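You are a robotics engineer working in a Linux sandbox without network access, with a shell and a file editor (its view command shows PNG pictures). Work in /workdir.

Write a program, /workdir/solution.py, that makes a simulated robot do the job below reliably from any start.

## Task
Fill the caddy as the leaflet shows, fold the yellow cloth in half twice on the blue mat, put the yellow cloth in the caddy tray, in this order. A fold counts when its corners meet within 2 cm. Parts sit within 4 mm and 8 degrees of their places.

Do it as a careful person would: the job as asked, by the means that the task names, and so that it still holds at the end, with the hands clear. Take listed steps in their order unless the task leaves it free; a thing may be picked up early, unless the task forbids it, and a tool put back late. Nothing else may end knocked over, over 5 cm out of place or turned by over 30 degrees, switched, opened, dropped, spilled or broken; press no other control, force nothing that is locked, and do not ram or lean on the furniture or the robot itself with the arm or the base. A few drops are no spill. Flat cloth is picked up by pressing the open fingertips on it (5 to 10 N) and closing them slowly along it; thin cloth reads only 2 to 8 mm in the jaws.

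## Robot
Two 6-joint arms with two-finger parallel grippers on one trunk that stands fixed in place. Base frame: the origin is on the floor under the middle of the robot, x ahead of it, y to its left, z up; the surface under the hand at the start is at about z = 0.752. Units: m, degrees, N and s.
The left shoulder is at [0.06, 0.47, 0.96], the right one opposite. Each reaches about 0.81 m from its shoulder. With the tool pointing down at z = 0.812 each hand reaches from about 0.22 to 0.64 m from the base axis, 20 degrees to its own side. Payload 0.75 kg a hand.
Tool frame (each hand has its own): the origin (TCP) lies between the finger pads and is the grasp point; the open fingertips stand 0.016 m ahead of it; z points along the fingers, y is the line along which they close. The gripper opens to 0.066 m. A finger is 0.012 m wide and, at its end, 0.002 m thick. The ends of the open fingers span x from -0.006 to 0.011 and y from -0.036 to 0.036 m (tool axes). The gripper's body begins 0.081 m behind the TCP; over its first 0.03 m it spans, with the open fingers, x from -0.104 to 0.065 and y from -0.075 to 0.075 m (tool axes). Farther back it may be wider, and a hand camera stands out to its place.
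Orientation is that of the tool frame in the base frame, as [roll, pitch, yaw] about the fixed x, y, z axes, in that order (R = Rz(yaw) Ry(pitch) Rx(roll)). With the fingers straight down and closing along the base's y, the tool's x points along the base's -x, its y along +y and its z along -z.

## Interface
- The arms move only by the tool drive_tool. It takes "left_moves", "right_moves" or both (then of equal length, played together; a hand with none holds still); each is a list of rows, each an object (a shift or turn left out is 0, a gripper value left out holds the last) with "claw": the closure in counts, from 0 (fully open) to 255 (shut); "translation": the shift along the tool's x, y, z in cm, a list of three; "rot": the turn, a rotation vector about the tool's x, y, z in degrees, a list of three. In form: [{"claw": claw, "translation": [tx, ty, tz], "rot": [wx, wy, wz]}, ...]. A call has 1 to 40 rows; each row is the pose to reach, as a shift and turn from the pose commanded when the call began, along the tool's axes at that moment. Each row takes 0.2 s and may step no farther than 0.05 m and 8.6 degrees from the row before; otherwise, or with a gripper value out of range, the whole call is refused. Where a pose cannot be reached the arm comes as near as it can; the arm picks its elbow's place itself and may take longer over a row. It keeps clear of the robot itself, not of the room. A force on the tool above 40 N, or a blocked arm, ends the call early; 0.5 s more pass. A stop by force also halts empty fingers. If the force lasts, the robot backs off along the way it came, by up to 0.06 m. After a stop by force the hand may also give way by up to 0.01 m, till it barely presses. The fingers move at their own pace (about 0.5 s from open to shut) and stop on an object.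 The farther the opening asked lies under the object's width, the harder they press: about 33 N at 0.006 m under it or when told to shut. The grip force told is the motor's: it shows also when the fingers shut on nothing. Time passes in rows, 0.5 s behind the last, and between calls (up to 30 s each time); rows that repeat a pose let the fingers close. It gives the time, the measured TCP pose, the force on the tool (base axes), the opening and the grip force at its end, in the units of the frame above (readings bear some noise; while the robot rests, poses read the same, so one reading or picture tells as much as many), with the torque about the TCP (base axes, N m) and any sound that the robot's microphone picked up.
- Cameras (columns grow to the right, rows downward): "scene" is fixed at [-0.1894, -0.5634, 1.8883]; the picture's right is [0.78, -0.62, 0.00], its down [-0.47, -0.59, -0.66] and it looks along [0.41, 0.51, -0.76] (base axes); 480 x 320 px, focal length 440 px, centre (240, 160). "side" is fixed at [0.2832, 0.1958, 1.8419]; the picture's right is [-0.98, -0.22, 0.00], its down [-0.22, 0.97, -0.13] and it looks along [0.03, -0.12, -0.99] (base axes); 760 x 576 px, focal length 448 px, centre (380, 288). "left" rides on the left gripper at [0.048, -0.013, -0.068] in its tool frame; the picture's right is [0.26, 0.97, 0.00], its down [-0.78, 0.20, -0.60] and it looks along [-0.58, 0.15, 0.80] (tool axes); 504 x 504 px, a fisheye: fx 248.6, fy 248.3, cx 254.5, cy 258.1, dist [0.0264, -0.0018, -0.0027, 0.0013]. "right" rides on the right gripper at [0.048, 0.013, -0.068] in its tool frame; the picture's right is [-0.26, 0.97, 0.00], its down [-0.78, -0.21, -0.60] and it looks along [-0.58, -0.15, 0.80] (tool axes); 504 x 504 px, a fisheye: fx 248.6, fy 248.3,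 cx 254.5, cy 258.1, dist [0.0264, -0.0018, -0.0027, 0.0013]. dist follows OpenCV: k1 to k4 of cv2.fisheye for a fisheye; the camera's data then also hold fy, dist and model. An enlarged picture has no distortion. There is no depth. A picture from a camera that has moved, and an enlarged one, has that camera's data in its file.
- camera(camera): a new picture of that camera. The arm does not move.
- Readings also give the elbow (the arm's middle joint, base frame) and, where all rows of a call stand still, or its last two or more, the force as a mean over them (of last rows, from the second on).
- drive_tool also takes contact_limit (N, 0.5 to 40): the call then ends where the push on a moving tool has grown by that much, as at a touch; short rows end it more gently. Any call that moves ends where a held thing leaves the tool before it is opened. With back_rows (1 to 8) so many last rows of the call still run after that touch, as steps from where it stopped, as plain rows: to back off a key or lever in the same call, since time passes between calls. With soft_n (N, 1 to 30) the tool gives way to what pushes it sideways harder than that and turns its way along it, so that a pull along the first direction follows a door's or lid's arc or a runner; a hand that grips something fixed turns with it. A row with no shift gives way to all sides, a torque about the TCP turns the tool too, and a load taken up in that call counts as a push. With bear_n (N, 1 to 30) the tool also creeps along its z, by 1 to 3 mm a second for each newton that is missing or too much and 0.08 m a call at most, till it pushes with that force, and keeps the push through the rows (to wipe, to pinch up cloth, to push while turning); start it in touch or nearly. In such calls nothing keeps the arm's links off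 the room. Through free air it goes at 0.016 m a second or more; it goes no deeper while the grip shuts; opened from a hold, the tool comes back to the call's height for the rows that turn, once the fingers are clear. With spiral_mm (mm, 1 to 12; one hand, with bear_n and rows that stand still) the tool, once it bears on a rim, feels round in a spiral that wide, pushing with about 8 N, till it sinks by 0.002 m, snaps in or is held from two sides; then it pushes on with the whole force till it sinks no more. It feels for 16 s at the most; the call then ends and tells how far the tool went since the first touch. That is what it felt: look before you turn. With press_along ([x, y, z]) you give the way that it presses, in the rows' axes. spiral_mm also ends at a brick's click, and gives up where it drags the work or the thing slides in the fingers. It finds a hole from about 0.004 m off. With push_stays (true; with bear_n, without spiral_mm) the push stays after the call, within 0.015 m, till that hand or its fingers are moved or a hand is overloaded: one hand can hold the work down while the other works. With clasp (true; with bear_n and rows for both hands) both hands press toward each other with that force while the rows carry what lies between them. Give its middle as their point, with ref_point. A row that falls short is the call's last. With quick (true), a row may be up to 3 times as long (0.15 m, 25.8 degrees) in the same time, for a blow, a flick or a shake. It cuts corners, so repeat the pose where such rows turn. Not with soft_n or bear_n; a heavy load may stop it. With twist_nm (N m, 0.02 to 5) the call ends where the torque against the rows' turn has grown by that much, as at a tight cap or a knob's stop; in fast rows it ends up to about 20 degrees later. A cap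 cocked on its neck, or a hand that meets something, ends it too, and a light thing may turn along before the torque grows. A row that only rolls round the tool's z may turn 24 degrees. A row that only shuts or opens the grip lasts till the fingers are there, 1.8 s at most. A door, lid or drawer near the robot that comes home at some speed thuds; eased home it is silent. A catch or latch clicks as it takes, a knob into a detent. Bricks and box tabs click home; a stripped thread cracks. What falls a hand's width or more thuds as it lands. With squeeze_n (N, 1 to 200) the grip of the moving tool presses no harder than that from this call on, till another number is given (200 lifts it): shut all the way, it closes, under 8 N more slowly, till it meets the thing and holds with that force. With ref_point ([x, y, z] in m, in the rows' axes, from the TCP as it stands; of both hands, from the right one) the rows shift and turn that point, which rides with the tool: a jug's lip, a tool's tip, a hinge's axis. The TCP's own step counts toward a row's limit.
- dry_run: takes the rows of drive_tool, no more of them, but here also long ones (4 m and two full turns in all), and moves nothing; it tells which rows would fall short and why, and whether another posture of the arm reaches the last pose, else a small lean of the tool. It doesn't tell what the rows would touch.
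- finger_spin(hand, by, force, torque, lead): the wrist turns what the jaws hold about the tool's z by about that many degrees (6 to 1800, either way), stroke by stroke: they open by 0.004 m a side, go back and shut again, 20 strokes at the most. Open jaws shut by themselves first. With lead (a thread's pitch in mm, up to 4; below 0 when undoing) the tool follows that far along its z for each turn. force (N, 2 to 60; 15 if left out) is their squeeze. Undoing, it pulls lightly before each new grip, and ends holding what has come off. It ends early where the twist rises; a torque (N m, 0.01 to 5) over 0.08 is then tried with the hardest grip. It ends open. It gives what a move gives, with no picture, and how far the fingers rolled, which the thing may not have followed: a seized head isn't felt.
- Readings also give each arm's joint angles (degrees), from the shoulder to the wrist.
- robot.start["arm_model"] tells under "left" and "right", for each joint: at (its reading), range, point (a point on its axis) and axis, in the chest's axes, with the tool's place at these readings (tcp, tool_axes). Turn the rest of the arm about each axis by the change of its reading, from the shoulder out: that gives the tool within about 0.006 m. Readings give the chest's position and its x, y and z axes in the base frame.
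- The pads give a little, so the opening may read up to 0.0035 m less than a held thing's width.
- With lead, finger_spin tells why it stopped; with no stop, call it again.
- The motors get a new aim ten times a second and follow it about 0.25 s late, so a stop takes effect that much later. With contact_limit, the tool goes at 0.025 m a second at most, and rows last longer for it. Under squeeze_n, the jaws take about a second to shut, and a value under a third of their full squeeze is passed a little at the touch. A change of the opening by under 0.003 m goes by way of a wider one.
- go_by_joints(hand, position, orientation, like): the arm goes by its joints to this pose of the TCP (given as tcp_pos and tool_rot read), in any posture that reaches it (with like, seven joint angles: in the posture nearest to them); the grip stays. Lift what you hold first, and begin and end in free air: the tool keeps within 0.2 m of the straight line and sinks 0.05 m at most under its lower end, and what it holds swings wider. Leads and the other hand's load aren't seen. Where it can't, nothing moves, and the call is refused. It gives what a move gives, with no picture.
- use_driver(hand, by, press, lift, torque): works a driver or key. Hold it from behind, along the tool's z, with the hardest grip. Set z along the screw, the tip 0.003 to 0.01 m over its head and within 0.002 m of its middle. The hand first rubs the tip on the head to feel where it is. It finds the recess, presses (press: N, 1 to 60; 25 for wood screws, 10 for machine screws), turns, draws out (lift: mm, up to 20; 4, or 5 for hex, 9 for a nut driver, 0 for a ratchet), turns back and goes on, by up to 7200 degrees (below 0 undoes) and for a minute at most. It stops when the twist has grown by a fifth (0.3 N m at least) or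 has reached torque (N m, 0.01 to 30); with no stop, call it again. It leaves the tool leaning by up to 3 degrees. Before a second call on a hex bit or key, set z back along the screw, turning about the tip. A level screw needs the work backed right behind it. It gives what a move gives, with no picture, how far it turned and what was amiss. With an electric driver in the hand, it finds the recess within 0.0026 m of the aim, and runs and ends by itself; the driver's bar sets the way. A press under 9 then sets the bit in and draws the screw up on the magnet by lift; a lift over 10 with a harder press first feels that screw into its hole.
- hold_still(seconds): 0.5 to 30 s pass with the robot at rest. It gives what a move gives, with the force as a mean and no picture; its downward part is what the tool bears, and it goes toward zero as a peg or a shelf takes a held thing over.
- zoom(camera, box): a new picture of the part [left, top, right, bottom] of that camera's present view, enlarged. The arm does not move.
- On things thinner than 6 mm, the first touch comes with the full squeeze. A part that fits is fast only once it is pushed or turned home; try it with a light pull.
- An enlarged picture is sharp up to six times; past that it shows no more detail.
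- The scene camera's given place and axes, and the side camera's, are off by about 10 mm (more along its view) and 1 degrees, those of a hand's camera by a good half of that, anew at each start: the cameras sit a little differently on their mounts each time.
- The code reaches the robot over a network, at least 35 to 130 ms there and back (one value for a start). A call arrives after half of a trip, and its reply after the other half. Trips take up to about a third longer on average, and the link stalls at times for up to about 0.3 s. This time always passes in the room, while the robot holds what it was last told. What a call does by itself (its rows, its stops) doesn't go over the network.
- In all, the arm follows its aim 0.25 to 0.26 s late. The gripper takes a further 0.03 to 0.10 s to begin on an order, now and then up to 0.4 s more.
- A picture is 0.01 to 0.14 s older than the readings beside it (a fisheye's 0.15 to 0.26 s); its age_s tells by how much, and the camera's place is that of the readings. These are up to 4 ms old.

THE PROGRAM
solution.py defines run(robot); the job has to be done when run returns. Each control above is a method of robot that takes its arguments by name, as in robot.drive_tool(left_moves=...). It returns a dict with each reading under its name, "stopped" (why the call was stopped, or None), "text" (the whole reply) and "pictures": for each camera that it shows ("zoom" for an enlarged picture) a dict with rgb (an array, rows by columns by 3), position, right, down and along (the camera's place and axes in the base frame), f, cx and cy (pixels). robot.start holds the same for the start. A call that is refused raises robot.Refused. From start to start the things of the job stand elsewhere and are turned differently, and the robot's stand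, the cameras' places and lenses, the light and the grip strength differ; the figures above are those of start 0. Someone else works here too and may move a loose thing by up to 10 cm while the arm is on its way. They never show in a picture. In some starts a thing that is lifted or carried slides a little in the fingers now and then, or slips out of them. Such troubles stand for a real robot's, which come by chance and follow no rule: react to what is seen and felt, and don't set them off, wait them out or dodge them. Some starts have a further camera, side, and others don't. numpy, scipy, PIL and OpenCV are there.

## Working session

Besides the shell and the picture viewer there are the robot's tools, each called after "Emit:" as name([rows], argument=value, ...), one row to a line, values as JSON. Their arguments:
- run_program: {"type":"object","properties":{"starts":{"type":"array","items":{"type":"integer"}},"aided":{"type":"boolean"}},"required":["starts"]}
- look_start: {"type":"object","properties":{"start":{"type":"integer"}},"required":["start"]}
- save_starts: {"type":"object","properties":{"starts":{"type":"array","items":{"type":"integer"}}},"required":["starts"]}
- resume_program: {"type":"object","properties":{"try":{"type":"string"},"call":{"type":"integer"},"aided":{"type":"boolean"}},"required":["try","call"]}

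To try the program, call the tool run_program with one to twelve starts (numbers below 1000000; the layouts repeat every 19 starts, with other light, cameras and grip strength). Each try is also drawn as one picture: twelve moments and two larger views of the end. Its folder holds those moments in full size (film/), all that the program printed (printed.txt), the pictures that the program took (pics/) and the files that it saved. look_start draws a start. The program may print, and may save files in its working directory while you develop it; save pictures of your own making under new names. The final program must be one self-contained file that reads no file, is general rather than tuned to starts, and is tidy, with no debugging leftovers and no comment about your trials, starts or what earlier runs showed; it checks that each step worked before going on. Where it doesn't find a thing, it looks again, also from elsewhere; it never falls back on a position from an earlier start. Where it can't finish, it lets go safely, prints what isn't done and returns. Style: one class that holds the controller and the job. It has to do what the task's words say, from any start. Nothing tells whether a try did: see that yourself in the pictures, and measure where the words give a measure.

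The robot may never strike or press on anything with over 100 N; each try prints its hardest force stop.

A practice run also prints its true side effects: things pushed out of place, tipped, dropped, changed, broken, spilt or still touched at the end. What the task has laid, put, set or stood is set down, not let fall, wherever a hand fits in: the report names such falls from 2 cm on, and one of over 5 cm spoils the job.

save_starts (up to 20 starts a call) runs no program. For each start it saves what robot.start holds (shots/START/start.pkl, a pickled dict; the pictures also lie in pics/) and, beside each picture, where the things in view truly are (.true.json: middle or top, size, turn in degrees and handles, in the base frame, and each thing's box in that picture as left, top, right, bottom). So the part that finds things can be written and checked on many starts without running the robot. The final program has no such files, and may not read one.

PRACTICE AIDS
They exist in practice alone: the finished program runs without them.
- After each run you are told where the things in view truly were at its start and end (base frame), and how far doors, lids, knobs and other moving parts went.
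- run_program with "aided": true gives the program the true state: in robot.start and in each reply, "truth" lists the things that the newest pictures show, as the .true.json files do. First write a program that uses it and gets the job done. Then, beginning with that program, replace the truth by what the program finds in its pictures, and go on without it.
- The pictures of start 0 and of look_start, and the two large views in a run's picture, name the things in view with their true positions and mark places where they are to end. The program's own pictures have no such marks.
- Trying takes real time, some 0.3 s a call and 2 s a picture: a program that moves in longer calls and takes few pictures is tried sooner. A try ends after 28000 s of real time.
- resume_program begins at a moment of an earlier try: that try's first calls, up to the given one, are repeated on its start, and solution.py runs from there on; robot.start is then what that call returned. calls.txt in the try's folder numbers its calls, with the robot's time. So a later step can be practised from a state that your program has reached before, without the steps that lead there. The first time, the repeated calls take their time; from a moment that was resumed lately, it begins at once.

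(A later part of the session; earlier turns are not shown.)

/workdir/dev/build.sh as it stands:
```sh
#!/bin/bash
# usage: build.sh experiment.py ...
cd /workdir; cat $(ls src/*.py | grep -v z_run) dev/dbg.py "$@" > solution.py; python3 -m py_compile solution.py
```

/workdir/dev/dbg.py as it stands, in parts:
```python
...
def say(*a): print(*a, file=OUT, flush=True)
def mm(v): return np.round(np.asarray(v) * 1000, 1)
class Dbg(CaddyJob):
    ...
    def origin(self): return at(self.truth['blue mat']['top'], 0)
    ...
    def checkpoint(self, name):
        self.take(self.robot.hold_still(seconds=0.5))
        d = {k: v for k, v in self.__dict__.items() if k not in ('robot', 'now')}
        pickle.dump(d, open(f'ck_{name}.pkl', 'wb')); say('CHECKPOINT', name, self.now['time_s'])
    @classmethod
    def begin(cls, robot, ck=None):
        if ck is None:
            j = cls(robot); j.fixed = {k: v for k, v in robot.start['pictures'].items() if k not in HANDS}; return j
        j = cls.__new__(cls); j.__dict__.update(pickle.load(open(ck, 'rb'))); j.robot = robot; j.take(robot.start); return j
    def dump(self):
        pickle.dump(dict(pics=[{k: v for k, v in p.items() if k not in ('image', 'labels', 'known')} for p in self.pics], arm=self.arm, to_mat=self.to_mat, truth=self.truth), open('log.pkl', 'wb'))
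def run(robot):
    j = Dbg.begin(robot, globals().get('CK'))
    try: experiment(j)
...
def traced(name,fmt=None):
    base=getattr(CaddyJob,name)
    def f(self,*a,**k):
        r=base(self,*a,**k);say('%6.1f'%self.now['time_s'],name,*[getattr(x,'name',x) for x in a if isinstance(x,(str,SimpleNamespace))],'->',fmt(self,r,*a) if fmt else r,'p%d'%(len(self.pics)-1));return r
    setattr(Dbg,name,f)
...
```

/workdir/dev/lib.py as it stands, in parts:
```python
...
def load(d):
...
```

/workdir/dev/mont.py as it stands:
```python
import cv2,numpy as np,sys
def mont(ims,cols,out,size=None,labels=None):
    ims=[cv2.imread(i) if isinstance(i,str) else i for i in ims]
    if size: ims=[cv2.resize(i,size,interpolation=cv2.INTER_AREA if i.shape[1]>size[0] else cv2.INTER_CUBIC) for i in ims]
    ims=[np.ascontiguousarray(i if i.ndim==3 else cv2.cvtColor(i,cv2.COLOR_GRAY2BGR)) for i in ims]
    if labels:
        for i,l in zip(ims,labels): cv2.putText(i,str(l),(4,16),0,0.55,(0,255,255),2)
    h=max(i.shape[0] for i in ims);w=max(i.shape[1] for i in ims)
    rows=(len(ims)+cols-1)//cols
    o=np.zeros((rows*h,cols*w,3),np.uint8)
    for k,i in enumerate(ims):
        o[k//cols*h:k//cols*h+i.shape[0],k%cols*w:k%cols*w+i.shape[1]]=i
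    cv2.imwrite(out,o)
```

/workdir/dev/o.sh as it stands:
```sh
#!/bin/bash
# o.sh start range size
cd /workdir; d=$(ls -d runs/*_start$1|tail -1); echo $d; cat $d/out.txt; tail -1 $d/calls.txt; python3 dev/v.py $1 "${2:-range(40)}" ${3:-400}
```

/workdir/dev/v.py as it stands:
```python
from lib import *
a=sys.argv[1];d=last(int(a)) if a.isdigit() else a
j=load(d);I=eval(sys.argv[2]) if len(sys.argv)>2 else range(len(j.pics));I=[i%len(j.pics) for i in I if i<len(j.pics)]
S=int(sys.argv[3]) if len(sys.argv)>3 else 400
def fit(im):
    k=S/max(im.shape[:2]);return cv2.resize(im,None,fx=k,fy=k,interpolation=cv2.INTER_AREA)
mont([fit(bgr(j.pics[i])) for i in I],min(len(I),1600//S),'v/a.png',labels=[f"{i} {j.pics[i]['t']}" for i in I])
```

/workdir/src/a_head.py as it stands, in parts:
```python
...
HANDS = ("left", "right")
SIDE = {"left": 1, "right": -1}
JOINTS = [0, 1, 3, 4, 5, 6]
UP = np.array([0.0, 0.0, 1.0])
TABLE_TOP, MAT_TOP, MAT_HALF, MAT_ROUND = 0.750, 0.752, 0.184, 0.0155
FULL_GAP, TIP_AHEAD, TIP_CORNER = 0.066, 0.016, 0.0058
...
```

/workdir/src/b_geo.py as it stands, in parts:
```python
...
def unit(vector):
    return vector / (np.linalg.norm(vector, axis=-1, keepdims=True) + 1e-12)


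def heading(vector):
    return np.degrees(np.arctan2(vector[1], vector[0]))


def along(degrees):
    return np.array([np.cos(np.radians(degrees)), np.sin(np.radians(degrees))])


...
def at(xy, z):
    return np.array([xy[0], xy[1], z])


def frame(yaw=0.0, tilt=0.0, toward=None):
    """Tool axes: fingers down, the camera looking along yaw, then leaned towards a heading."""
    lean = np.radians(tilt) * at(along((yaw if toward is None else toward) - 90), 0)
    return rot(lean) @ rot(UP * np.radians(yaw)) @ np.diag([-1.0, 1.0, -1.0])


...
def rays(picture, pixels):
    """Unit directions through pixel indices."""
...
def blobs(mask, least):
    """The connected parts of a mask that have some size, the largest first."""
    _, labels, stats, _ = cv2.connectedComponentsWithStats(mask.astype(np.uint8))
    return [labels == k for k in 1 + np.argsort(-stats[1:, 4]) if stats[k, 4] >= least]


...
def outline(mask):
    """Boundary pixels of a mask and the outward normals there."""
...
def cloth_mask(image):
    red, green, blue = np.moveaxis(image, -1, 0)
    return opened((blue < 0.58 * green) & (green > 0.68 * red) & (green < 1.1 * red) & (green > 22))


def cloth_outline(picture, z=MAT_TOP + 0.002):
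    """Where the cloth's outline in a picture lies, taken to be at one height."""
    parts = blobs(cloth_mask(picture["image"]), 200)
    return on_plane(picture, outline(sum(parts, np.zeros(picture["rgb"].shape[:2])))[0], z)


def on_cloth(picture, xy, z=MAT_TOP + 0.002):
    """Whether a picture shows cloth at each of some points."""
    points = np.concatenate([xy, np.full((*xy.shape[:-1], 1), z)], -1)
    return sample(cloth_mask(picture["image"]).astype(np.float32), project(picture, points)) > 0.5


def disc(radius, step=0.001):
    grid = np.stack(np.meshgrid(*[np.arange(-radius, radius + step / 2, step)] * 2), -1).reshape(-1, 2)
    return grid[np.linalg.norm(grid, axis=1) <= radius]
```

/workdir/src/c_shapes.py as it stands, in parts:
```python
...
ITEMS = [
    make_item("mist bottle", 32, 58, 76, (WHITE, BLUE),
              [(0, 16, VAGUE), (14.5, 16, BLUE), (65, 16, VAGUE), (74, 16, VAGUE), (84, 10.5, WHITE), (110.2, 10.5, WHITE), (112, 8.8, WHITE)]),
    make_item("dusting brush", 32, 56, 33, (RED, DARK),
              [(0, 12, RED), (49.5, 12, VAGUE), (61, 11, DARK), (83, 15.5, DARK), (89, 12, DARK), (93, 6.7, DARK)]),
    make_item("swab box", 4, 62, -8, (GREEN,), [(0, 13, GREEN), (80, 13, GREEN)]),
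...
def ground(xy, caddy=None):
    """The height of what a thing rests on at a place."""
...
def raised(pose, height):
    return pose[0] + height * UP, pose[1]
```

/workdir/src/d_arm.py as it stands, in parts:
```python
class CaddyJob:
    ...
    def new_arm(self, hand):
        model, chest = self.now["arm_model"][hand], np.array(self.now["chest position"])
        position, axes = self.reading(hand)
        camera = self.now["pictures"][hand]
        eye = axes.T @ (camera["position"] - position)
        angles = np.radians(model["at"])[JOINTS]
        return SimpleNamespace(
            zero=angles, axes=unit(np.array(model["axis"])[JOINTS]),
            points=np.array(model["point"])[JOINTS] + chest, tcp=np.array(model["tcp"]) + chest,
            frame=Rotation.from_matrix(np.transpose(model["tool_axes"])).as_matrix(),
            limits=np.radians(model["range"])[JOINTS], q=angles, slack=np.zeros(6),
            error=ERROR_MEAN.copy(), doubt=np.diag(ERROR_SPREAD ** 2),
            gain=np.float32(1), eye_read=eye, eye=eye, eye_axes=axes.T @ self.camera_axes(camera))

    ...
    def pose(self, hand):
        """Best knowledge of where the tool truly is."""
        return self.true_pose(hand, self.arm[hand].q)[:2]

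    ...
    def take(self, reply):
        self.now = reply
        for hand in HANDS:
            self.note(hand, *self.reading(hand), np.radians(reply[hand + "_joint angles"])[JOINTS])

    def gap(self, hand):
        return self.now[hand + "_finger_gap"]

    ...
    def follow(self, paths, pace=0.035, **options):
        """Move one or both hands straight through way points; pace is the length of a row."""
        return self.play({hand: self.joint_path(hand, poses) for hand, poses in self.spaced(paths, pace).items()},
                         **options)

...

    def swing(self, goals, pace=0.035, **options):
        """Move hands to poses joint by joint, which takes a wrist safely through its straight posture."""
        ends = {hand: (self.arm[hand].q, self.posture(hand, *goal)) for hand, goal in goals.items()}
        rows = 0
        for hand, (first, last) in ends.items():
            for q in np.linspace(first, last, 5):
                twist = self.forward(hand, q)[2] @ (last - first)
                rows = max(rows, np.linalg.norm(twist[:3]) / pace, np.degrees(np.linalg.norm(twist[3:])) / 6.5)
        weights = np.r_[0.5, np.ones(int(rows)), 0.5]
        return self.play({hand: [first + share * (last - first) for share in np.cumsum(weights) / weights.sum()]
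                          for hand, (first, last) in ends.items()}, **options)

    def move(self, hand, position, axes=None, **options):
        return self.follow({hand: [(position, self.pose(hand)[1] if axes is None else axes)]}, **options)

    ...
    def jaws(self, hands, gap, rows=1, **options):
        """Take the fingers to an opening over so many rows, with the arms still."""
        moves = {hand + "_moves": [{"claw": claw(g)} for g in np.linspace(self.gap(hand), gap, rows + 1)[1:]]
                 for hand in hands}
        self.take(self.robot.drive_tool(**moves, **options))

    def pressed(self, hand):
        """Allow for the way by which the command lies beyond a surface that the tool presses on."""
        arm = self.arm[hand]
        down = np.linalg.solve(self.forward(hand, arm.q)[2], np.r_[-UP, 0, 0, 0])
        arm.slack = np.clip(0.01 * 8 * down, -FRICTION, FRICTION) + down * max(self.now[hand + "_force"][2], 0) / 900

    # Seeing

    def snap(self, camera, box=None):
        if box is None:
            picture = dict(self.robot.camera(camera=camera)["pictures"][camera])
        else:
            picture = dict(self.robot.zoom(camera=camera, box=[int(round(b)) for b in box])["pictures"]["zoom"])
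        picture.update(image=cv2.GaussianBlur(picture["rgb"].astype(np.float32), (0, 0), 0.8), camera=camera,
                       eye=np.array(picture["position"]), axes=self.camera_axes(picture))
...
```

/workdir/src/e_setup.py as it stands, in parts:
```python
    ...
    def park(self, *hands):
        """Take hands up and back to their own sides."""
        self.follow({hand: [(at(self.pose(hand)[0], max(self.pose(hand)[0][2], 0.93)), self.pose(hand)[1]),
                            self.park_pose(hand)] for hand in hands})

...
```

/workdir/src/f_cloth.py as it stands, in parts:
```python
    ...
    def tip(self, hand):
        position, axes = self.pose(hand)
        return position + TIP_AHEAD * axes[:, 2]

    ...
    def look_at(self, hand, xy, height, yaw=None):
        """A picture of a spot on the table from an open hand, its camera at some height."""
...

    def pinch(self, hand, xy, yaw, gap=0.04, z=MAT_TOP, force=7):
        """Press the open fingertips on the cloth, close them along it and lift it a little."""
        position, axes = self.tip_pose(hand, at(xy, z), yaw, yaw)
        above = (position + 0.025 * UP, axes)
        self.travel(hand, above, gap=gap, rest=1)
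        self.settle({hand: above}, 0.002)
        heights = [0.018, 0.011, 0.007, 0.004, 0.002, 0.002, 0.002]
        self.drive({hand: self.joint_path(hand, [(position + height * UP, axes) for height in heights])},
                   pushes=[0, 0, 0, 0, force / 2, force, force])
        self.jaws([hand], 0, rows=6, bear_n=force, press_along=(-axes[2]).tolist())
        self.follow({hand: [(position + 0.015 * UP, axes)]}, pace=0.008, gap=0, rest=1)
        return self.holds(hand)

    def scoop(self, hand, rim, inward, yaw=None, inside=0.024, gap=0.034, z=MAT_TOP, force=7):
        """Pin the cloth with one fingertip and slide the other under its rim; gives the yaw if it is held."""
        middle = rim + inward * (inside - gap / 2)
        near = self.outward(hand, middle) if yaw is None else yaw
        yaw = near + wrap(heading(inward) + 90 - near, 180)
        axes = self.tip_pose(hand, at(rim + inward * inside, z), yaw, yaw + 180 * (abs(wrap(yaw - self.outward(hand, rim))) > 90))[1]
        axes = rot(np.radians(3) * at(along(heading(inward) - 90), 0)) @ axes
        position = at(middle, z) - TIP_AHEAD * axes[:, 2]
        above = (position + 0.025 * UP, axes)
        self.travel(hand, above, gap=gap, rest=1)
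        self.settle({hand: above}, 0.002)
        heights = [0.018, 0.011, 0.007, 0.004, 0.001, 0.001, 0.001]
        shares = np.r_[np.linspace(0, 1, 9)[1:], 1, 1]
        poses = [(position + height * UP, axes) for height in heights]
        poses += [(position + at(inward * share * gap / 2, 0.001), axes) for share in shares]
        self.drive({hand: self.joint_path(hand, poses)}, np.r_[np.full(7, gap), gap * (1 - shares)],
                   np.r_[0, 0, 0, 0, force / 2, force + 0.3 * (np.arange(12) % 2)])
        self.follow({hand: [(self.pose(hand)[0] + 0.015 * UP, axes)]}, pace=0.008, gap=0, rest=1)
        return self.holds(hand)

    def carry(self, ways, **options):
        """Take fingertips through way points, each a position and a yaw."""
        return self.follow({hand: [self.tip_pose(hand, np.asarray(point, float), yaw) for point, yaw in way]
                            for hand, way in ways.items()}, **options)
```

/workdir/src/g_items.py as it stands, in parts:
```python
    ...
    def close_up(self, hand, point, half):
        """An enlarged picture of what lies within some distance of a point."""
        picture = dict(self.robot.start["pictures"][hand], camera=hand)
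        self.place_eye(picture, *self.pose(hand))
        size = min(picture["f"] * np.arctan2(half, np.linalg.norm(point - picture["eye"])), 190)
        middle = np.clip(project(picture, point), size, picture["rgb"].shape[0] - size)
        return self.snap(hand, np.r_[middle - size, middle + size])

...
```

```bash
cd /workdir; cat dev/cl2.py dev/cl3.py dev/e15.py dev/e17.py dev/e19.py
```

```text
def cl(j,c=(0.0,0.03),half=0.25,tag='',keep=True):
    j.top(c,half)
    if not keep: j.pics.pop()
    if not j.truth: return
    c=j.truth['yellow cloth'];C=np.array(c['own_corners'])-j.origin()
    say('cloth',tag,'pic',len(j.pics)-1,mm(C).round().astype(int).tolist(),'sides',mm(np.linalg.norm(C-np.roll(C,-1,0),axis=1)).round(),c['lies_open'],c['top_z']);return C
def span(j): return np.linalg.norm(j.tip('left')-j.tip('right'))
def take_tip(j,h,xy,away,gap=0.036,d=0.03,z=MAT_TOP,tries=3):
    for _ in range(tries):
        p=j.look_at(h,xy,0.17);o=cloth_outline(p);o=o[np.linalg.norm(o-xy,axis=1)<0.06]
        xy=o[np.argmax(o@away)];D=disc(0.04);m=on_cloth(p,xy+D);u=unit(D[m].mean(0));g=xy+u*d
        out=j.outward(h,g);yaw=out+np.clip(wrap(heading(u)-out,180),-50,50)
        ok=j.pinch(h,g,yaw,gap,z);say('  take',h,j.now['time_s'],'tip',mm(xy),'angle',round(m.mean()*360),'u',round(heading(u)),'yaw',round(yaw),'tilt',np.degrees(np.arccos(-j.pose(h)[1][2,2])).round(),ok,j.gap(h),j.now[h+'_gripper_force'])
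        if ok: return yaw
        gap+=0.008;d+=0.005
    raise RuntimeError('no pinch')
def release(j,hands,gap=0.04,up=0.06,back=(0,0)):
    j.jaws(hands,gap,2);j.follow({h:[(j.pose(h)[0]+at(back,up),j.pose(h)[1])] for h in hands},pace=0.02)
def pair(x,w,z,mid=None):
    mid=max(0,w/2-0.15) if mid is None else mid
    return {h:np.array([x,mid+SIDE[h]*w/2,z]) for h in HANDS}
def ways(*P): return {h:[p[h] for p in P] for h in HANDS}
def lay2(j,yaws):
    w=max(0.2,span(j)-0.02)
    j.carry(ways({h:j.tip(h)+UP*0.08 for h in HANDS},pair(0.02,w,1.07)),yaws,rest=2)
    while w<0.46:
        w+=0.025;j.carry(ways(pair(0.02,w,1.07)),yaws,rest=1,pace=0.02);say('   span',mm(w),mm(span(j)),j.gap('left'),j.gap('right'))
        if w-span(j)>0.01:break
    w=span(j);cl(j,keep=False)
    j.carry(ways(pair(0.13,w,1.07)),yaws,rest=3);j.top((0.05,0),0.3,'scene',.92)
    j.carry(ways(pair(0.09,w,1.01),pair(-0.075,w,0.83),pair(-0.165,w,0.762)),yaws,rest=1,pace=0.025)
    return w
def drop_of(j,h,holder):
    p=j.snap(h);top=j.tip(holder)
    parts=blobs(cloth_mask(p['image']),200);w=rays(p,outline(parts[0])[0])
    t=(w[:,:2]@(top-p['eye'])[:2])/(w[:,:2]**2).sum(1);z=p['eye'][2]+t*w[:,2]
    return top[2]-z.min()
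def lay2(j,yaws,drop=0.27):
    w=max(0.2,span(j)-0.02)
    j.carry(ways({h:j.tip(h)+UP*0.08 for h in HANDS},pair(0.02,w,1.07)),yaws,rest=2)
    while w<0.46:
        w+=0.025;j.carry(ways(pair(0.02,w,1.07)),yaws,rest=1,pace=0.02);say('   span',mm(w),mm(span(j)),j.gap('left'),j.gap('right'))
        if w-span(j)>0.01:break
    w=span(j);cl(j,keep=False);z=MAT_TOP+drop
    j.carry(ways(pair(0.14,w,1.07),pair(0.14,w,z+0.01)),yaws,rest=2);j.top((0.05,0),0.3,'scene',.92)
    j.carry(ways(pair(0.06,w,z-0.035),pair(-0.06,w,0.86),pair(-0.17,w,0.762)),yaws,rest=1,pace=0.025)
    return w
def corner_of(j,h,xy,away,height=0.17):
    p=j.look_at(h,xy,height);o=cloth_outline(p);o=o[np.linalg.norm(o-xy,axis=1)<0.06]
    xy=o[np.argmax(o@away)];D=disc(0.04);m=on_cloth(p,xy+D);return xy,unit(D[m].mean(0)),m.mean()*360
def pinchx(j,h,g,close,gap,force=7,rows=8,roll=0,slide=0,bear=False,z=MAT_TOP,tilt=0):
    """close: unit vector (inward) along which the fingers close; roll>0 lowers the outer finger; slide: share by which TCP moves inward"""
    out=j.outward(h,g);yaw=out+wrap(heading(close)+90-out,180)
    P,R=j.tip_pose(h,at(g,z),yaw,yaw,tilt);R=rot(np.radians(roll)*at(along(heading(close)-90),0))@R;P=at(g,z)-R[:,2]*TIP_AHEAD
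    above=(P+0.025*UP,R);j.travel(h,above,gap=gap,rest=1);j.settle({h:above},0.002)
    j.drive({h:j.joint_path(h,[(P+k*UP,R) for k in[0.018,0.011,0.007,0.004,0.001,0.001,0.001]])},pushes=[0,0,0,0,force/2,force,force])
    a=mm(j.tip(h)-at(g,z));F=j.now[h+'_force'][2]
    if bear: j.jaws([h],0,rows=rows,bear_n=force,press_along=(-R[2]).tolist());ok=not j.now['stopped']
    else:
        S=np.linspace(0,1,rows+1)[1:].tolist()+[1,1]
        ok=j.drive({h:j.joint_path(h,[(P+0.001*UP+at(close,0)*slide*gap/2*s,R) for s in S])},[gap*(1-s) for s in S],[force+0.3*(k%2) for k in range(len(S))])
    b=mm(j.tip(h)-at(g,z));g1=j.gap(h);f1=j.now[h+'_gripper_force']
    j.follow({h:[(j.pose(h)[0]+0.02*UP,R)]},pace=0.008,gap=0,rest=1)
    say('   press',a,F,'shut',ok,b,g1,f1,'up',j.gap(h),j.now[h+'_gripper_force'],'HELD' if j.holds(h) else 'empty')
    return j.holds(h)
def own(j):
    j.top((0,0.03),0.25);j.pics.pop();return np.array(j.truth['yellow cloth']['own_corners'])-j.origin()
def cl(j,c=(0.0,0.03),half=0.25,tag='',keep=True):
    j.top(c,half)
    if not keep: j.pics.pop()
    if not j.truth: return
    c=j.truth['yellow cloth'];C=np.array(c['own_corners'])-j.origin()
    say('cloth',tag,'pic',len(j.pics)-1,mm(C).round().astype(int).tolist(),'sides',mm(np.linalg.norm(C-np.roll(C,-1,0),axis=1)).round(),c['lies_open'],c['top_z']);return C
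def span(j): return np.linalg.norm(j.tip('left')-j.tip('right'))
def release(j,hands,gap=0.03,up=0.06,back=(0,0)):
    j.jaws(hands,gap,2);j.follow({h:[(j.pose(h)[0]+at(back,up),j.pose(h)[1])] for h in hands},pace=0.02)
def pair(x,w,z,yaw=90,mid=None):
    mid=max(0,w/2-0.15) if mid is None else mid
    return {h:(np.array([x,mid+SIDE[h]*w/2,z]),-SIDE[h]*yaw) for h in HANDS}
def ways(*P): return {h:[p[h] for p in P] for h in HANDS}
def corner_of(j,h,xy,away,height=0.17):
    p=j.look_at(h,xy,height);o=cloth_outline(p);o=o[np.linalg.norm(o-xy,axis=1)<0.06];j.pics.pop()
    xy=o[np.argmax(o@away)];D=disc(0.04);m=on_cloth(p,xy+D);return xy,unit(D[m].mean(0)),m.mean()*360
def take(j,h,xy,away,**o):
    for k in range(3):
        xy,u,ang=corner_of(j,h,np.array(xy)[:2],away);ok=j.scoop(h,xy,u,**o);say('  scoop',h,j.now['time_s'],mm(xy),'u',round(heading(u)),'ang',round(ang),'tilt',np.degrees(np.arccos(-j.pose(h)[1][2,2])).round(),ok,j.gap(h),j.now[h+'_gripper_force'])
        if ok: return xy
    raise RuntimeError('no scoop')
def lay2(j,drop=0.285,far=0.14,near=-0.15):
    w=max(0.2,span(j)-0.02)
    j.carry(ways({h:(j.tip(h)+UP*0.08,-SIDE[h]*70) for h in HANDS},pair(0.02,w,1.07)),rest=2)
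    while w<0.46:
        w+=0.02;j.carry(ways(pair(0.02,w,1.07)),rest=1,pace=0.02);say('   span',mm(w),mm(span(j)),j.gap('left'),j.gap('right'))
        if w-span(j)>0.01:break
    w=span(j)-0.004;cl(j,keep=False);z=MAT_TOP+drop
    j.carry(ways(pair(far,w,1.07),pair(far,w,z+0.005)),rest=2);j.top((0.05,0),0.3,'scene',.92)
    j.carry(ways(pair(far-0.07,w,z-0.045),pair(near+0.1,w,0.86),pair(near+0.03,w,0.785,115),pair(near,w,0.760,135)),rest=1,pace=0.025)
    return w
CK='/workdir/runs/009_start3/ck_ready.pkl'
def experiment(j):
    L,Rr='left','right';yaws={L:-35,Rr:35}
    p=j.look_at(L,np.array([0.1,0.32]),0.32);o=cloth_outline(p,0.765);c=o.mean(0);t=o[np.argmax((o-c)@along(-40))]
    take_tip(j,L,t,unit(t-c),z=TABLE_TOP,gap=0.04,d=0.025);del j.pics[:]
    j.carry({L:[j.tip(L)+UP*0.3,np.array([-0.03,-0.13,1.2])]},yaws,rest=1)
    j.move(Rr,np.array([-0.16,-0.33,0.88]),frame(57,20),rest=2);d=drop_of(j,Rr,L);say('drop',d);cl(j,keep=False)
    z=MAT_TOP+d
    j.carry({L:[np.array(p) for p in((-0.03,-0.13,z+0.01),(-0.02,0.0,z-0.04),(0,0.1,z-0.11),(0.04,0.1+d-0.11,0.775))]},yaws,pace=0.025);end=j.tip(L)
    p=j.look_at(Rr,np.array([-0.02,0.0]),0.27);o=cloth_outline(p);t=o[np.argmax(np.linalg.norm(o-end[:2],axis=1))];cl(j)
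    j.checkpoint('trail')
    take_tip(j,Rr,t,unit(t-end[:2]))
    w=lay2(j,yaws,0.25);release(j,[L])
    p=j.look_at(L,np.array([0,0.03]),0.35);o=cloth_outline(p);t=o[np.argmax(o[:,0])];cl(j);j.checkpoint('tri')
    take_tip(j,L,t,along(0))
    w=lay2(j,yaws);j.checkpoint('held');release(j,HANDS,back=(-0.02,0));j.park(*HANDS);cl(j);j.checkpoint('laid')
CK='/workdir/runs/019_start3/ck_laid.pkl'
def experiment(j):
    L,Rr='left','right'
    take(j,L,(0.057,0.19),along(50));take(j,Rr,(0.087,-0.101),along(-40))
    lay2(j);j.top((0,0),0.25,'scene',.78);release(j,HANDS);j.park(*HANDS);C=cl(j);j.checkpoint('flat')
    k={(h,f):np.argmax(C[:,:2]@[f,SIDE[h]]) for h in HANDS for f in(1,-1)}
    for h in HANDS: take(j,h,C[k[h,1]],unit(np.array([1,SIDE[h]])))
    S={h:j.tip(h) for h in HANDS};E={h:C[k[h,-1]]+np.array([.0125,-.0125*SIDE[h],.009]) for h in HANDS}
    j.carry({h:[(S[h]+(E[h]-S[h])*s+UP*z,-SIDE[h]*(45+90*s)) for s,z in((.1,.05),(.3,.09),(.5,.1),(.7,.08),(.9,.035),(1,0))] for h in HANDS},pace=0.02,rest=1)
    j.settle({h:j.tip_pose(h,E[h],-SIDE[h]*135) for h in HANDS},0.002);j.top((0,0),0.25,'scene',.78);cl(j,keep=False)
    release(j,HANDS);j.park(*HANDS);C=cl(j);say('err',[mm(np.linalg.norm(C[k[h,1]]-C[k[h,-1]])) for h in HANDS]);j.checkpoint('fold1')
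CK='/workdir/runs/021_start3/ck_fold1.pkl'
def experiment(j):
    L,Rr='left','right'
    p=j.look_at(L,np.array([-0.02,0.0]),0.45,0);o=cloth_outline(p);x0,x1=o[:,0].min(),o[:,0].max();xm=(x0+x1)/2
    m=o[abs(o[:,0]-xm)<0.01];yl,yr=m[:,1].max(),m[:,1].min();say(mm([x0,x1,yl,yr]))
    ok=j.scoop(L,np.array([xm,yl]),along(-90),inside=0.03,gap=0.04,yaw=0);say(ok,j.gap(L));j.snap(L,[120,90,390,360])
    S=j.tip(L);E=np.array([xm,yr+0.02,0.765])
    j.carry({L:[(S+(E-S)*s+UP*z,0) for s,z in((.1,.06),(.3,.1),(.5,.115))]},pace=0.02,rest=1);j.top((-0.05,0),0.2,'scene',.78)
    j.carry({L:[(S+(E-S)*s+UP*z,0) for s,z in((.7,.095),(.9,.045),(1,0))]},pace=0.02,rest=1);j.top((-0.05,0),0.2,'scene',.78)
    release(j,[L]);j.park(L);C=cl(j,(-0.05,-0.05),0.17);j.checkpoint('fold2')
    p=j.look_at(Rr,np.array([-0.09,-0.07]),0.3,0);o=cloth_outline(p);y0,y1=o[:,1].min(),o[:,1].max();ym=(y0+y1)/2
    m=o[abs(o[:,1]-ym)<0.01];x0,x1=m[:,0].min(),m[:,0].max();say(mm([x0,x1,y0,y1]))
    ok=j.scoop(Rr,np.array([x0,ym]),along(0),inside=0.035,gap=0.048,yaw=90);say(ok,j.gap(Rr));j.snap(Rr,[120,90,390,360])
    j.carry({Rr:[((x0+0.06,ym,0.85),90),((x0+0.12,ym,0.96),90),((0.0,-0.31,0.98),90)]},pace=0.025,rest=2);j.top((-0.05,-0.25),0.25,'scene',.85);cl(j,keep=False)
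    j.carry({Rr:[((0.0,-0.31,0.89),90),((-0.05,-0.31,0.85),90),((-0.1,-0.31,0.8),90),((-0.122,-0.31,0.768),90)]},pace=0.02,rest=2)
    release(j,[Rr]);j.park(Rr);j.move(Rr,j.pose(Rr)[0]+[-0.1,-0.15,0]);C=cl(j,(-0.05,-0.3),0.17)
```

```bash
cd /workdir
ls runs | tail -32 | tr '\n' ' '; ls runs/026_start2 runs/026_start2/film | head -30; for s in 2 5 9 10 15; do tail -1 runs/026_start$s/calls.txt; done; python3 - <<'E'
import cv2,numpy as np
a=cv2.imread('start0/pics/000_scene.png');b=cv2.imread('start0/pics/000_side.png')
a=cv2.resize(a,None,fx=1.8,fy=1.8);cv2.imwrite('v/a.png',np.hstack([a,b]))
E
```

```text
007_start3 008_start25 008_start3 008_start9 009_start3 010_start3 011_start3 012_start3 013_start3 014_start3 015_start3 016_start3 017_start3 018_start3 019_start3 020_start3 021_start3 022_start3 023_start3 024_start1 024_start18 025_start10 025_start3 026_start1 026_start10 026_start15 026_start2 026_start5 026_start9 027_start1 027_start4 027_start7 runs/026_start2:
calls.txt
ck_filled.pkl
film
film.png
log.pkl
out.txt
pics
printed.txt
solution.py

runs/026_start2/film:
00_0s.png
01_21s.png
02_50s.png
03_70s.png
04_88s.png
05_106s.png
06_134s.png
07_162s.png
08_192s.png
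09_226s.png
10_284s.png
11_317s.png
188 317.4 s hold_still
212 350.0 s hold_still
222 387.2 s hold_still
196 332.0 s hold_still
216 352.7 s hold_still
```

View /workdir/v/a.png

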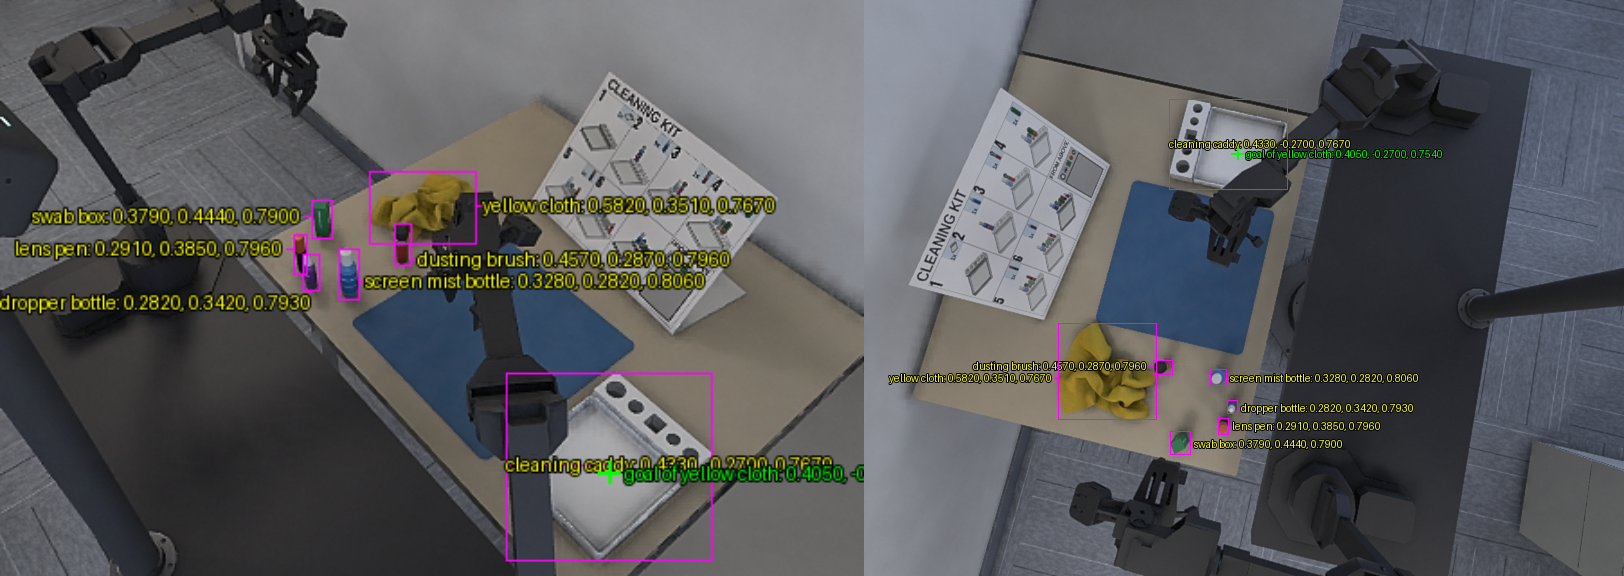

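```bash
cd /workdir; python3 - <<'E'
import re
p='src/d_arm.py';s=open(p).read()
s=s.replace("gain=np.float32(1), eye_read=eye,","view=camera, gain=np.float32(1), eye_read=eye,")
a=s.index("    def swing(self");b=s.index("    def move(self");s=s[:a]+s[b:]
a=s.index("    def pressed(self");b=s.index("    # Seeing");s=s[:a]+s[b:]
open(p,'w').write(s)
p='src/g_items.py';s=open(p).read()
s=s.replace('dict(self.robot.start["pictures"][hand], camera=hand)','dict(self.arm[hand].view, camera=hand)')
open(p,'w').write(s)
p='src/f_cloth.py';s=open(p).read()
a=s.index("    def pinch(self");b=s.index("    def scoop(self");s=s[:a]+s[b:]
open(p,'w').write(s)
p='dev/dbg.py';s=open(p).read()
s=s.replace("""        if ck is None:
""","""        if robot.start['time_s'] > 0:
            import glob
            for f in sorted(glob.glob('/workdir/runs/*/out.txt')):
                for l in open(f):
                    w = l.split()
                    if w[:1] == ['CHECKPOINT'] and abs(float(w[2]) - robot.start['time_s']) < 0.051:
                        g = os.path.dirname(f) + f'/ck_{w[1]}.pkl'; d = pickle.load(open(g, 'rb')); k = cls.__new__(cls); k.__dict__.update(d)
                        if all(np.abs(d['arm'][h].q - np.radians(robot.start[h + '_joint angles'])[JOINTS]).max() < 0.01 for h in HANDS): ck = g
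            say('FROM', ck)
        if ck is None:
""")
s=s.replace("""j.robot = robot; j.take(robot.start); return j""","""j.robot = robot; j.take(robot.start)
        j.placed = [i for i in ITEMS if i.name in [o.name for o in j.placed]]
        for h in HANDS:
            if not hasattr(j.arm[h], 'view'): j.arm[h].view = dict(rgb=np.zeros((504, 504, 3), np.uint8), f=248.6, fy=248.3, cx=254.5, cy=258.1, dist=[0.0264, -0.0018, -0.0027, 0.0013], model='fisheye')
        return j""")
s=s.replace("""pickle.dump(d, open(f'ck_{name}.pkl', 'wb')); say('CHECKPOINT', name, self.now['time_s'])""","""d.pop('last_fit', 0); pickle.dump(d, open(f'ck_{name}.pkl', 'wb')); say('CHECKPOINT', name, self.now['time_s'])""")
open(p,'w').write(s)
E
cat > src/h_spread.py <<'E'

    # Spreading the cloth

    def find_tip(self, hand, xy, away):
        """Look closely at the cloth's farthest tip in some direction; gives its place and the way into the cloth."""
        for _ in range(3):
            picture = self.look_at(hand, xy, 0.17)
            rim = cloth_outline(picture)
            rim = rim[np.linalg.norm(rim - xy, axis=1) < 0.07]
            if not len(rim):
                return None
            before, xy = xy, rim[np.argmax(rim @ away)]
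            if np.linalg.norm(xy - before) < 0.05:
                break
        around = disc(0.035)
        return xy, unit(around[on_cloth(picture, xy + around)].sum(0))

    def take_tip(self, hand, xy, away, yaw=None):
        """Scoop up a tip of the cloth; tells if it is held."""
        for extra in (0, 0.004, 0.008):
            found = self.find_tip(hand, xy, away)
            if found is None:
                return False
            xy, inward = found
            if self.scoop(hand, xy, inward, yaw, 0.024 + extra, 0.034 + 1.5 * extra, ground(xy - 0.01 * inward)):
                return True
        return False

    def release(self, hands, gap=0.03):
        """Open the fingers and lift them off the cloth."""
        self.jaws(hands, gap, 2)
        self.follow({hand: [raised(self.pose(hand), 0.06)] for hand in hands}, pace=0.02)

    def span(self):
        return np.linalg.norm(self.tip("left") - self.tip("right"))

    def pair(self, *stations):
        """Way points for both hands side by side; a station is x, y and z of their middle, their span and their turn."""
        return {hand: [(np.array([x, y + SIDE[hand] * span / 2, z]), -SIDE[hand] * turn) for x, y, z, span, turn in stations]
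                for hand in HANDS}

    def hanging_length(self, hand, holder):
        """How far the cloth hangs down from one hand, as the other one sees it."""
        picture, top = self.snap(hand), self.tip(holder)
        parts = blobs(cloth_mask(picture["image"]), 200)
        way = rays(picture, outline(parts[0])[0])
        reach = way[:, :2] @ (top - picture["eye"])[:2] / (way[:, :2] ** 2).sum(1)
        return top[2] - (picture["eye"][2] + reach * way[:, 2]).min()

    def trail_one(self):
        """Hang the cloth from the left hand and draw it over the mat so that its lowest corner trails."""
        start, way = np.array([-0.11, -0.13]), along(70)
        self.carry({"left": [(self.tip("left") + 0.25 * UP, -30), (at(start, 1.2), -30)]}, rest=1)
        self.move("right", np.array([-0.17, -0.36, 0.92]), frame(70, 20), rest=2, gap=FULL_GAP)
        drop = self.hanging_length("right", "left")
        self.carry({"left": [(at(start + ahead * way, MAT_TOP + height), -30) for ahead, height in (
            (0, drop + 0.012), (0.09, drop - 0.03), (0.19, drop - 0.1), (drop + 0.04, 0.03))]}, pace=0.025)
        rim = cloth_outline(self.look_at("right", start + 0.07 * way, 0.27))
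        return rim[np.argmin(rim @ way)], -way

    def stretch(self):
        """Lift the cloth with both hands and part them until it is taut between them; gives their span."""
        span = max(0.18, self.span() - 0.03)
        lifted = {hand: [(self.tip(hand) + 0.08 * UP, -SIDE[hand] * 70)] for hand in HANDS}
        station = lambda: (-0.12, max(0.01, span / 2 - 0.13), 1.07, span, 90)
        self.carry({hand: lifted[hand] + way for hand, way in self.pair(station()).items()}, rest=2)
        while span < 0.46 and span - self.span() < 0.01:
            span += 0.02
            self.carry(self.pair(station()), rest=1, pace=0.02)
        return self.span() - 0.003

    def trail_both(self, span, y, drop, end):
        """Draw the cloth that hangs from both hands onto the mat, away from the robot."""
        x, z = -0.2, MAT_TOP + drop
        self.carry(self.pair((x, y, 1.07, span, 90), (x, y, z + 0.008, span, 90)), rest=2)
        self.carry(self.pair((x + 0.07, y, z - 0.03, span, 90), (x + 0.16, y, z - 0.1, span, 90), (end[0], y, end[1], span, 90)),
                   pace=0.025, rest=1)
E
cat > dev/cl4.py <<'E'
def cl(j,c=(0.0,0.06),half=0.28,tag='',keep=True):
    j.top(c,half)
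    if not keep: j.pics.pop()
    if not j.truth: return
    c=j.truth['yellow cloth'];C=np.array(c['own_corners'])-j.origin()
    say('cloth',tag,'pic',len(j.pics)-1,mm(C).round().astype(int).tolist(),'sides',mm(np.linalg.norm(C-np.roll(C,-1,0),axis=1)).round(),c['lies_open'],c['top_z']);return C
traced('scoop',lambda j,r,h,xy,u,*a:(r,mm(xy).round().tolist(),round(heading(u)),'tilt',int(np.degrees(np.arccos(-j.pose(h)[1][2,2]))),j.gap(h)))
traced('stretch',lambda j,r:mm(r));traced('hanging_length',lambda j,r,*a:mm(r))
E
cat > dev/e23.py <<'E'
def experiment(j):
    L,R='left','right'
    p=j.look_at(L,np.array([0.08,0.3]),0.32);o=cloth_outline(p);c=o.mean(0);u=along(-130);t=o[np.argmax((o-c)@u)];cl(j,(0.08,0.3),0.17)
    assert j.take_tip(L,t,u)
    t,u=j.trail_one();cl(j)
    assert j.take_tip(R,t,u)
    w=j.stretch();y=max(0.02,w/2-0.12);j.top((-0.1,0),0.3,'scene',.92)
    j.trail_both(w,y,0.26,(0.08,0.83));j.carry(j.pair((0.03,y,0.775,w,90)));j.release([L]);cl(j)
    p=j.look_at(L,np.array([-0.08,y]),0.33);o=cloth_outline(p);t=o[np.argmin(o[:,0])]
    assert j.take_tip(L,t,along(180),-90)
    w=j.stretch();y=max(0.04,w/2-0.11);j.top((-0.1,0),0.3,'scene',.92)
    j.trail_both(w,y,0.28,(0.11,0.84));cl(j);j.carry(j.pair((0.03,y,0.775,w,90)));j.release(HANDS);j.park(*HANDS);cl(j);j.checkpoint('laid')
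E
dev/build.sh dev/cl4.py dev/e23.py
```

```text
(no output)
```

Emit:
resume_program(try="026_start2", call=188, aided=true)

```text
start 2: the program ran to its end; ended at 424 s after 58 calls; force stops 0; side effects: none; picture: runs/028_start2/film.png
truly, at the start (base frame, m): screen mist bottle middle [0.309, 0.08, 0.808], turned -50.0 degrees; dusting brush middle [0.448, 0.271, 0.796], turned 77.0 degrees; swab box middle [0.318, 0.345, 0.79], turned -116.0 degrees; lens pen middle [0.498, 0.448, 0.796], turned -114.0 degrees; dropper bottle middle [0.386, 0.315, 0.793], turned 125.0 degrees; yellow cloth middle [0.582, 0.351, 0.767], its own corners [[0.47, 0.416, 0.751], [0.478, 0.312, 0.751], [0.663, 0.249, 0.751], [0.667, 0.454, 0.751]], 38% lying open; blue mat top [0.47, 0.04, 0.752], turned -90.0 degrees; caddy tray top [0.405, -0.27, 0.754], turned -90.0 degrees; cleaning caddy middle [0.433, -0.27, 0.767], turned -90.0 degrees
truly, at the end (base frame, m): screen mist bottle middle [0.533, -0.195, 0.81], turned -81.0 degrees; dusting brush middle [0.534, -0.238, 0.8], turned 50.0 degrees; swab box middle [0.533, -0.277, 0.794], turned -179.0 degrees; lens pen middle [0.534, -0.315, 0.8], turned -145.0 degrees; dropper bottle middle [0.533, -0.35, 0.797], turned 111.0 degrees; yellow cloth middle [0.465, 0.372, 0.758], its own corners [[0.294, 0.349, 0.751], [0.42, 0.44, 0.751], [0.565, 0.486, 0.751], [0.514, 0.458, 0.751]], 40% lying open; blue mat top [0.47, 0.04, 0.752], turned -90.0 degrees; caddy tray top [0.405, -0.27, 0.754], turned -90.0 degrees; cleaning caddy middle [0.433, -0.27, 0.767], turned -90.0 degrees
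```

```bash
cd /workdir; dev/o.sh 2 "range(40)" 320
```

```text
runs/028_start2
FROM /workdir/runs/026_start2/ck_filled.pkl
cloth  pic 1 [[0, 376, 751], [8, 272, 751], [193, 209, 751], [197, 414, 751]] sides [104. 195. 205. 201.] 0.38 0.805
 329.7 scoop left -> (True, [8.0, 270.0], 44, 'tilt', 3, 0.0021) p2
 337.9 hanging_length right left -> 358.6 p3
cloth  pic 5 [[-132, 58, 759], [20, 247, 805], [-42, 40, 763], [14, -122, 759]] sides [247. 220. 172. 232.] 0.42 0.805
 358.8 scoop right -> (True, [14.0, -119.0], 80, 'tilt', 10, 0.002) p6
   stopped 374.1 stopped in row 4 (right hand): the held thing left the tool; the commanded pose is now the
 375.3 stretch -> 470.8 p6
cloth  pic 8 [[-152, 371, 771], [98, 369, 773], [-132, 386, 757], [-67, 233, 754]] sides [250. 231. 166. 163.] 0.33 0.792
 402.9 scoop left -> (True, [-174.0, 324.0], 7, 'tilt', 2, 0.0022) p10
 407.8 stretch -> 469.1 p10
cloth  pic 12 [[-177, 311, 751], [-50, 399, 751], [98, 435, 772], [41, 419, 752]] sides [154. 154.  62. 243.] 0.41 0.851
cloth  pic 13 [[-176, 309, 751], [-50, 400, 751], [95, 446, 751], [44, 418, 751]] sides [155. 152.  58. 246.] 0.4 0.794
CHECKPOINT laid 424.3
246 424.3 s hold_still
```

View /workdir/v/a.png

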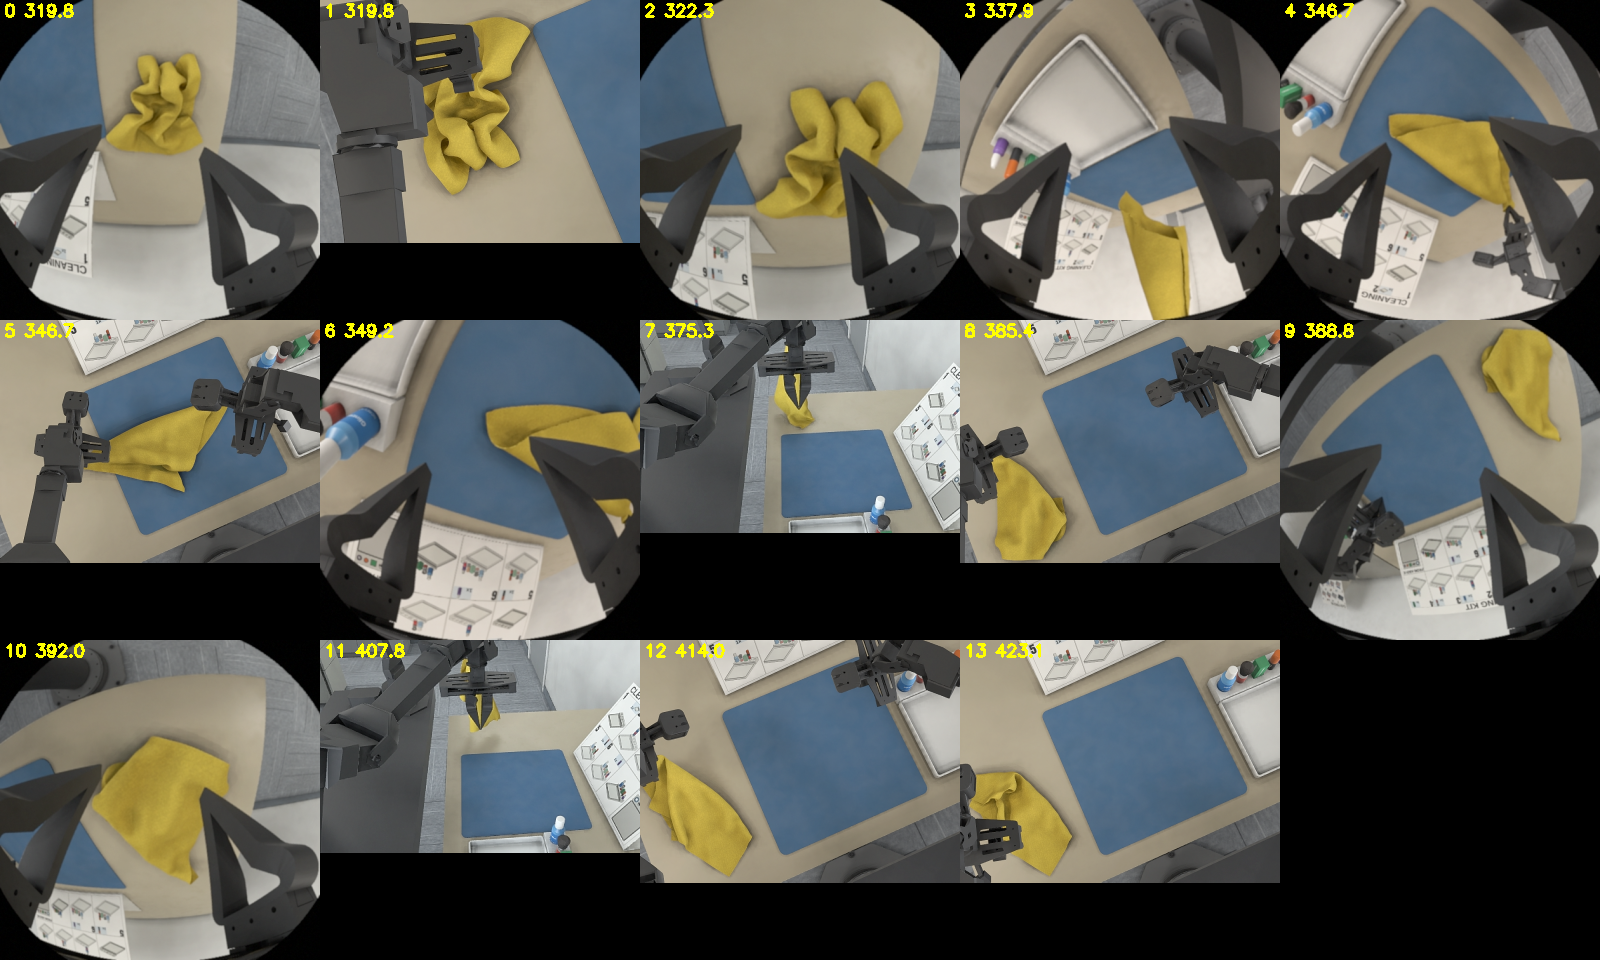

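```bash
cd /workdir; sed -n 195,225p runs/028_start2/calls.txt | tr '\n' ';'
```

```text
195 328.3 s drive_tool;196 329.7 s drive_tool;197 334.9 s drive_tool;198 337.9 s drive_tool;199 338.0 s camera;200 343.7 s drive_tool;201 346.7 s drive_tool;202 346.8 s camera;203 347.0 s zoom;204 349.2 s drive_tool;205 349.3 s camera;206 352.2 s drive_tool;207 353.4 s drive_tool;208 357.4 s drive_tool;209 358.8 s drive_tool;210 364.1 s drive_tool;211 365.3 s drive_tool;212 366.7 s drive_tool;213 368.1 s drive_tool;214 369.5 s drive_tool;215 370.9 s drive_tool;216 372.3 s drive_tool;217 374.1 s drive_tool;218 375.3 s drive_tool;219 375.3 s zoom;220 377.4 s drive_tool;221 381.3 s drive_tool;222 382.7 s drive_tool;223 383.9 s drive_tool;224 385.4 s drive_tool;225 385.5 s zoom;
```

```bash
cd /workdir; cat > dev/a17.py <<'E'
from lib import *
import json
seen={}
for s in sorted(os.listdir('shots'),key=int):
    T=json.load(open(glob.glob(f'shots/{s}/**/*side.true.json',recursive=True)[0]))
    T=T if isinstance(T,list) else T.get('things',T)
    c=[t for t in T if t['name']=='yellow cloth'];m=[t for t in T if t['name']=='blue mat'][0]
    if not c: print(s,'none');continue
    c=c[0];C=np.array(c['own_corners'])-at(m['top'],0)
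    key=tuple(np.rint(np.linalg.norm(C-np.roll(C,-1,0),axis=1)*200).astype(int))
    seen.setdefault(key,[]).append((s,np.rint(C*1000).astype(int).tolist(),c['lies_open']))
for k,v in seen.items(): print([x[0] for x in v],v[0][1],v[0][2])
E
python3 dev/a17.py
```

```text
['0', '2', '8', '14', '15', '16', '17', '19', '21', '27', '1002', '1003', '54321', '54323'] [[0, 376, 751], [8, 272, 751], [193, 209, 751], [197, 414, 751]] 0.38
['1', '20', '54322'] [[-16, 381, 751], [-6, 273, 751], [151, 220, 751], [153, 342, 805]] 0.3
['3', '22'] [[6, 385, 757], [35, 306, 751], [177, 268, 751], [157, 431, 769]] 0.32
['4', '23'] [[-15, 346, 757], [23, 306, 751], [172, 287, 751], [118, 439, 774]] 0.28
['5', '24'] [[-22, 382, 761], [-6, 267, 751], [137, 205, 751], [73, 341, 806]] 0.27
['6', '25'] [[-1, 382, 751], [15, 282, 751], [158, 214, 751], [52, 397, 754]] 0.27
['7', '26'] [[-11, 375, 759], [32, 309, 751], [171, 253, 751], [167, 432, 751]] 0.27
['9', '28', '900001'] [[-10, 365, 753], [17, 263, 751], [135, 197, 751], [164, 331, 788]] 0.29
['10', '29', '900002'] [[-31, 372, 751], [-1, 274, 751], [175, 246, 751], [139, 403, 751]] 0.33
['11', '900003'] [[7, 407, 751], [27, 288, 751], [142, 243, 751], [98, 436, 756]] 0.24
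['12', '1000'] [[-24, 367, 751], [19, 267, 751], [145, 196, 751], [65, 362, 789]] 0.3
['13', '1001'] [[-9, 395, 751], [20, 286, 751], [168, 221, 751], [155, 401, 751]] 0.28
['18'] [[-25, 369, 757], [11, 293, 751], [140, 245, 751], [151, 435, 751]] 0.34
```

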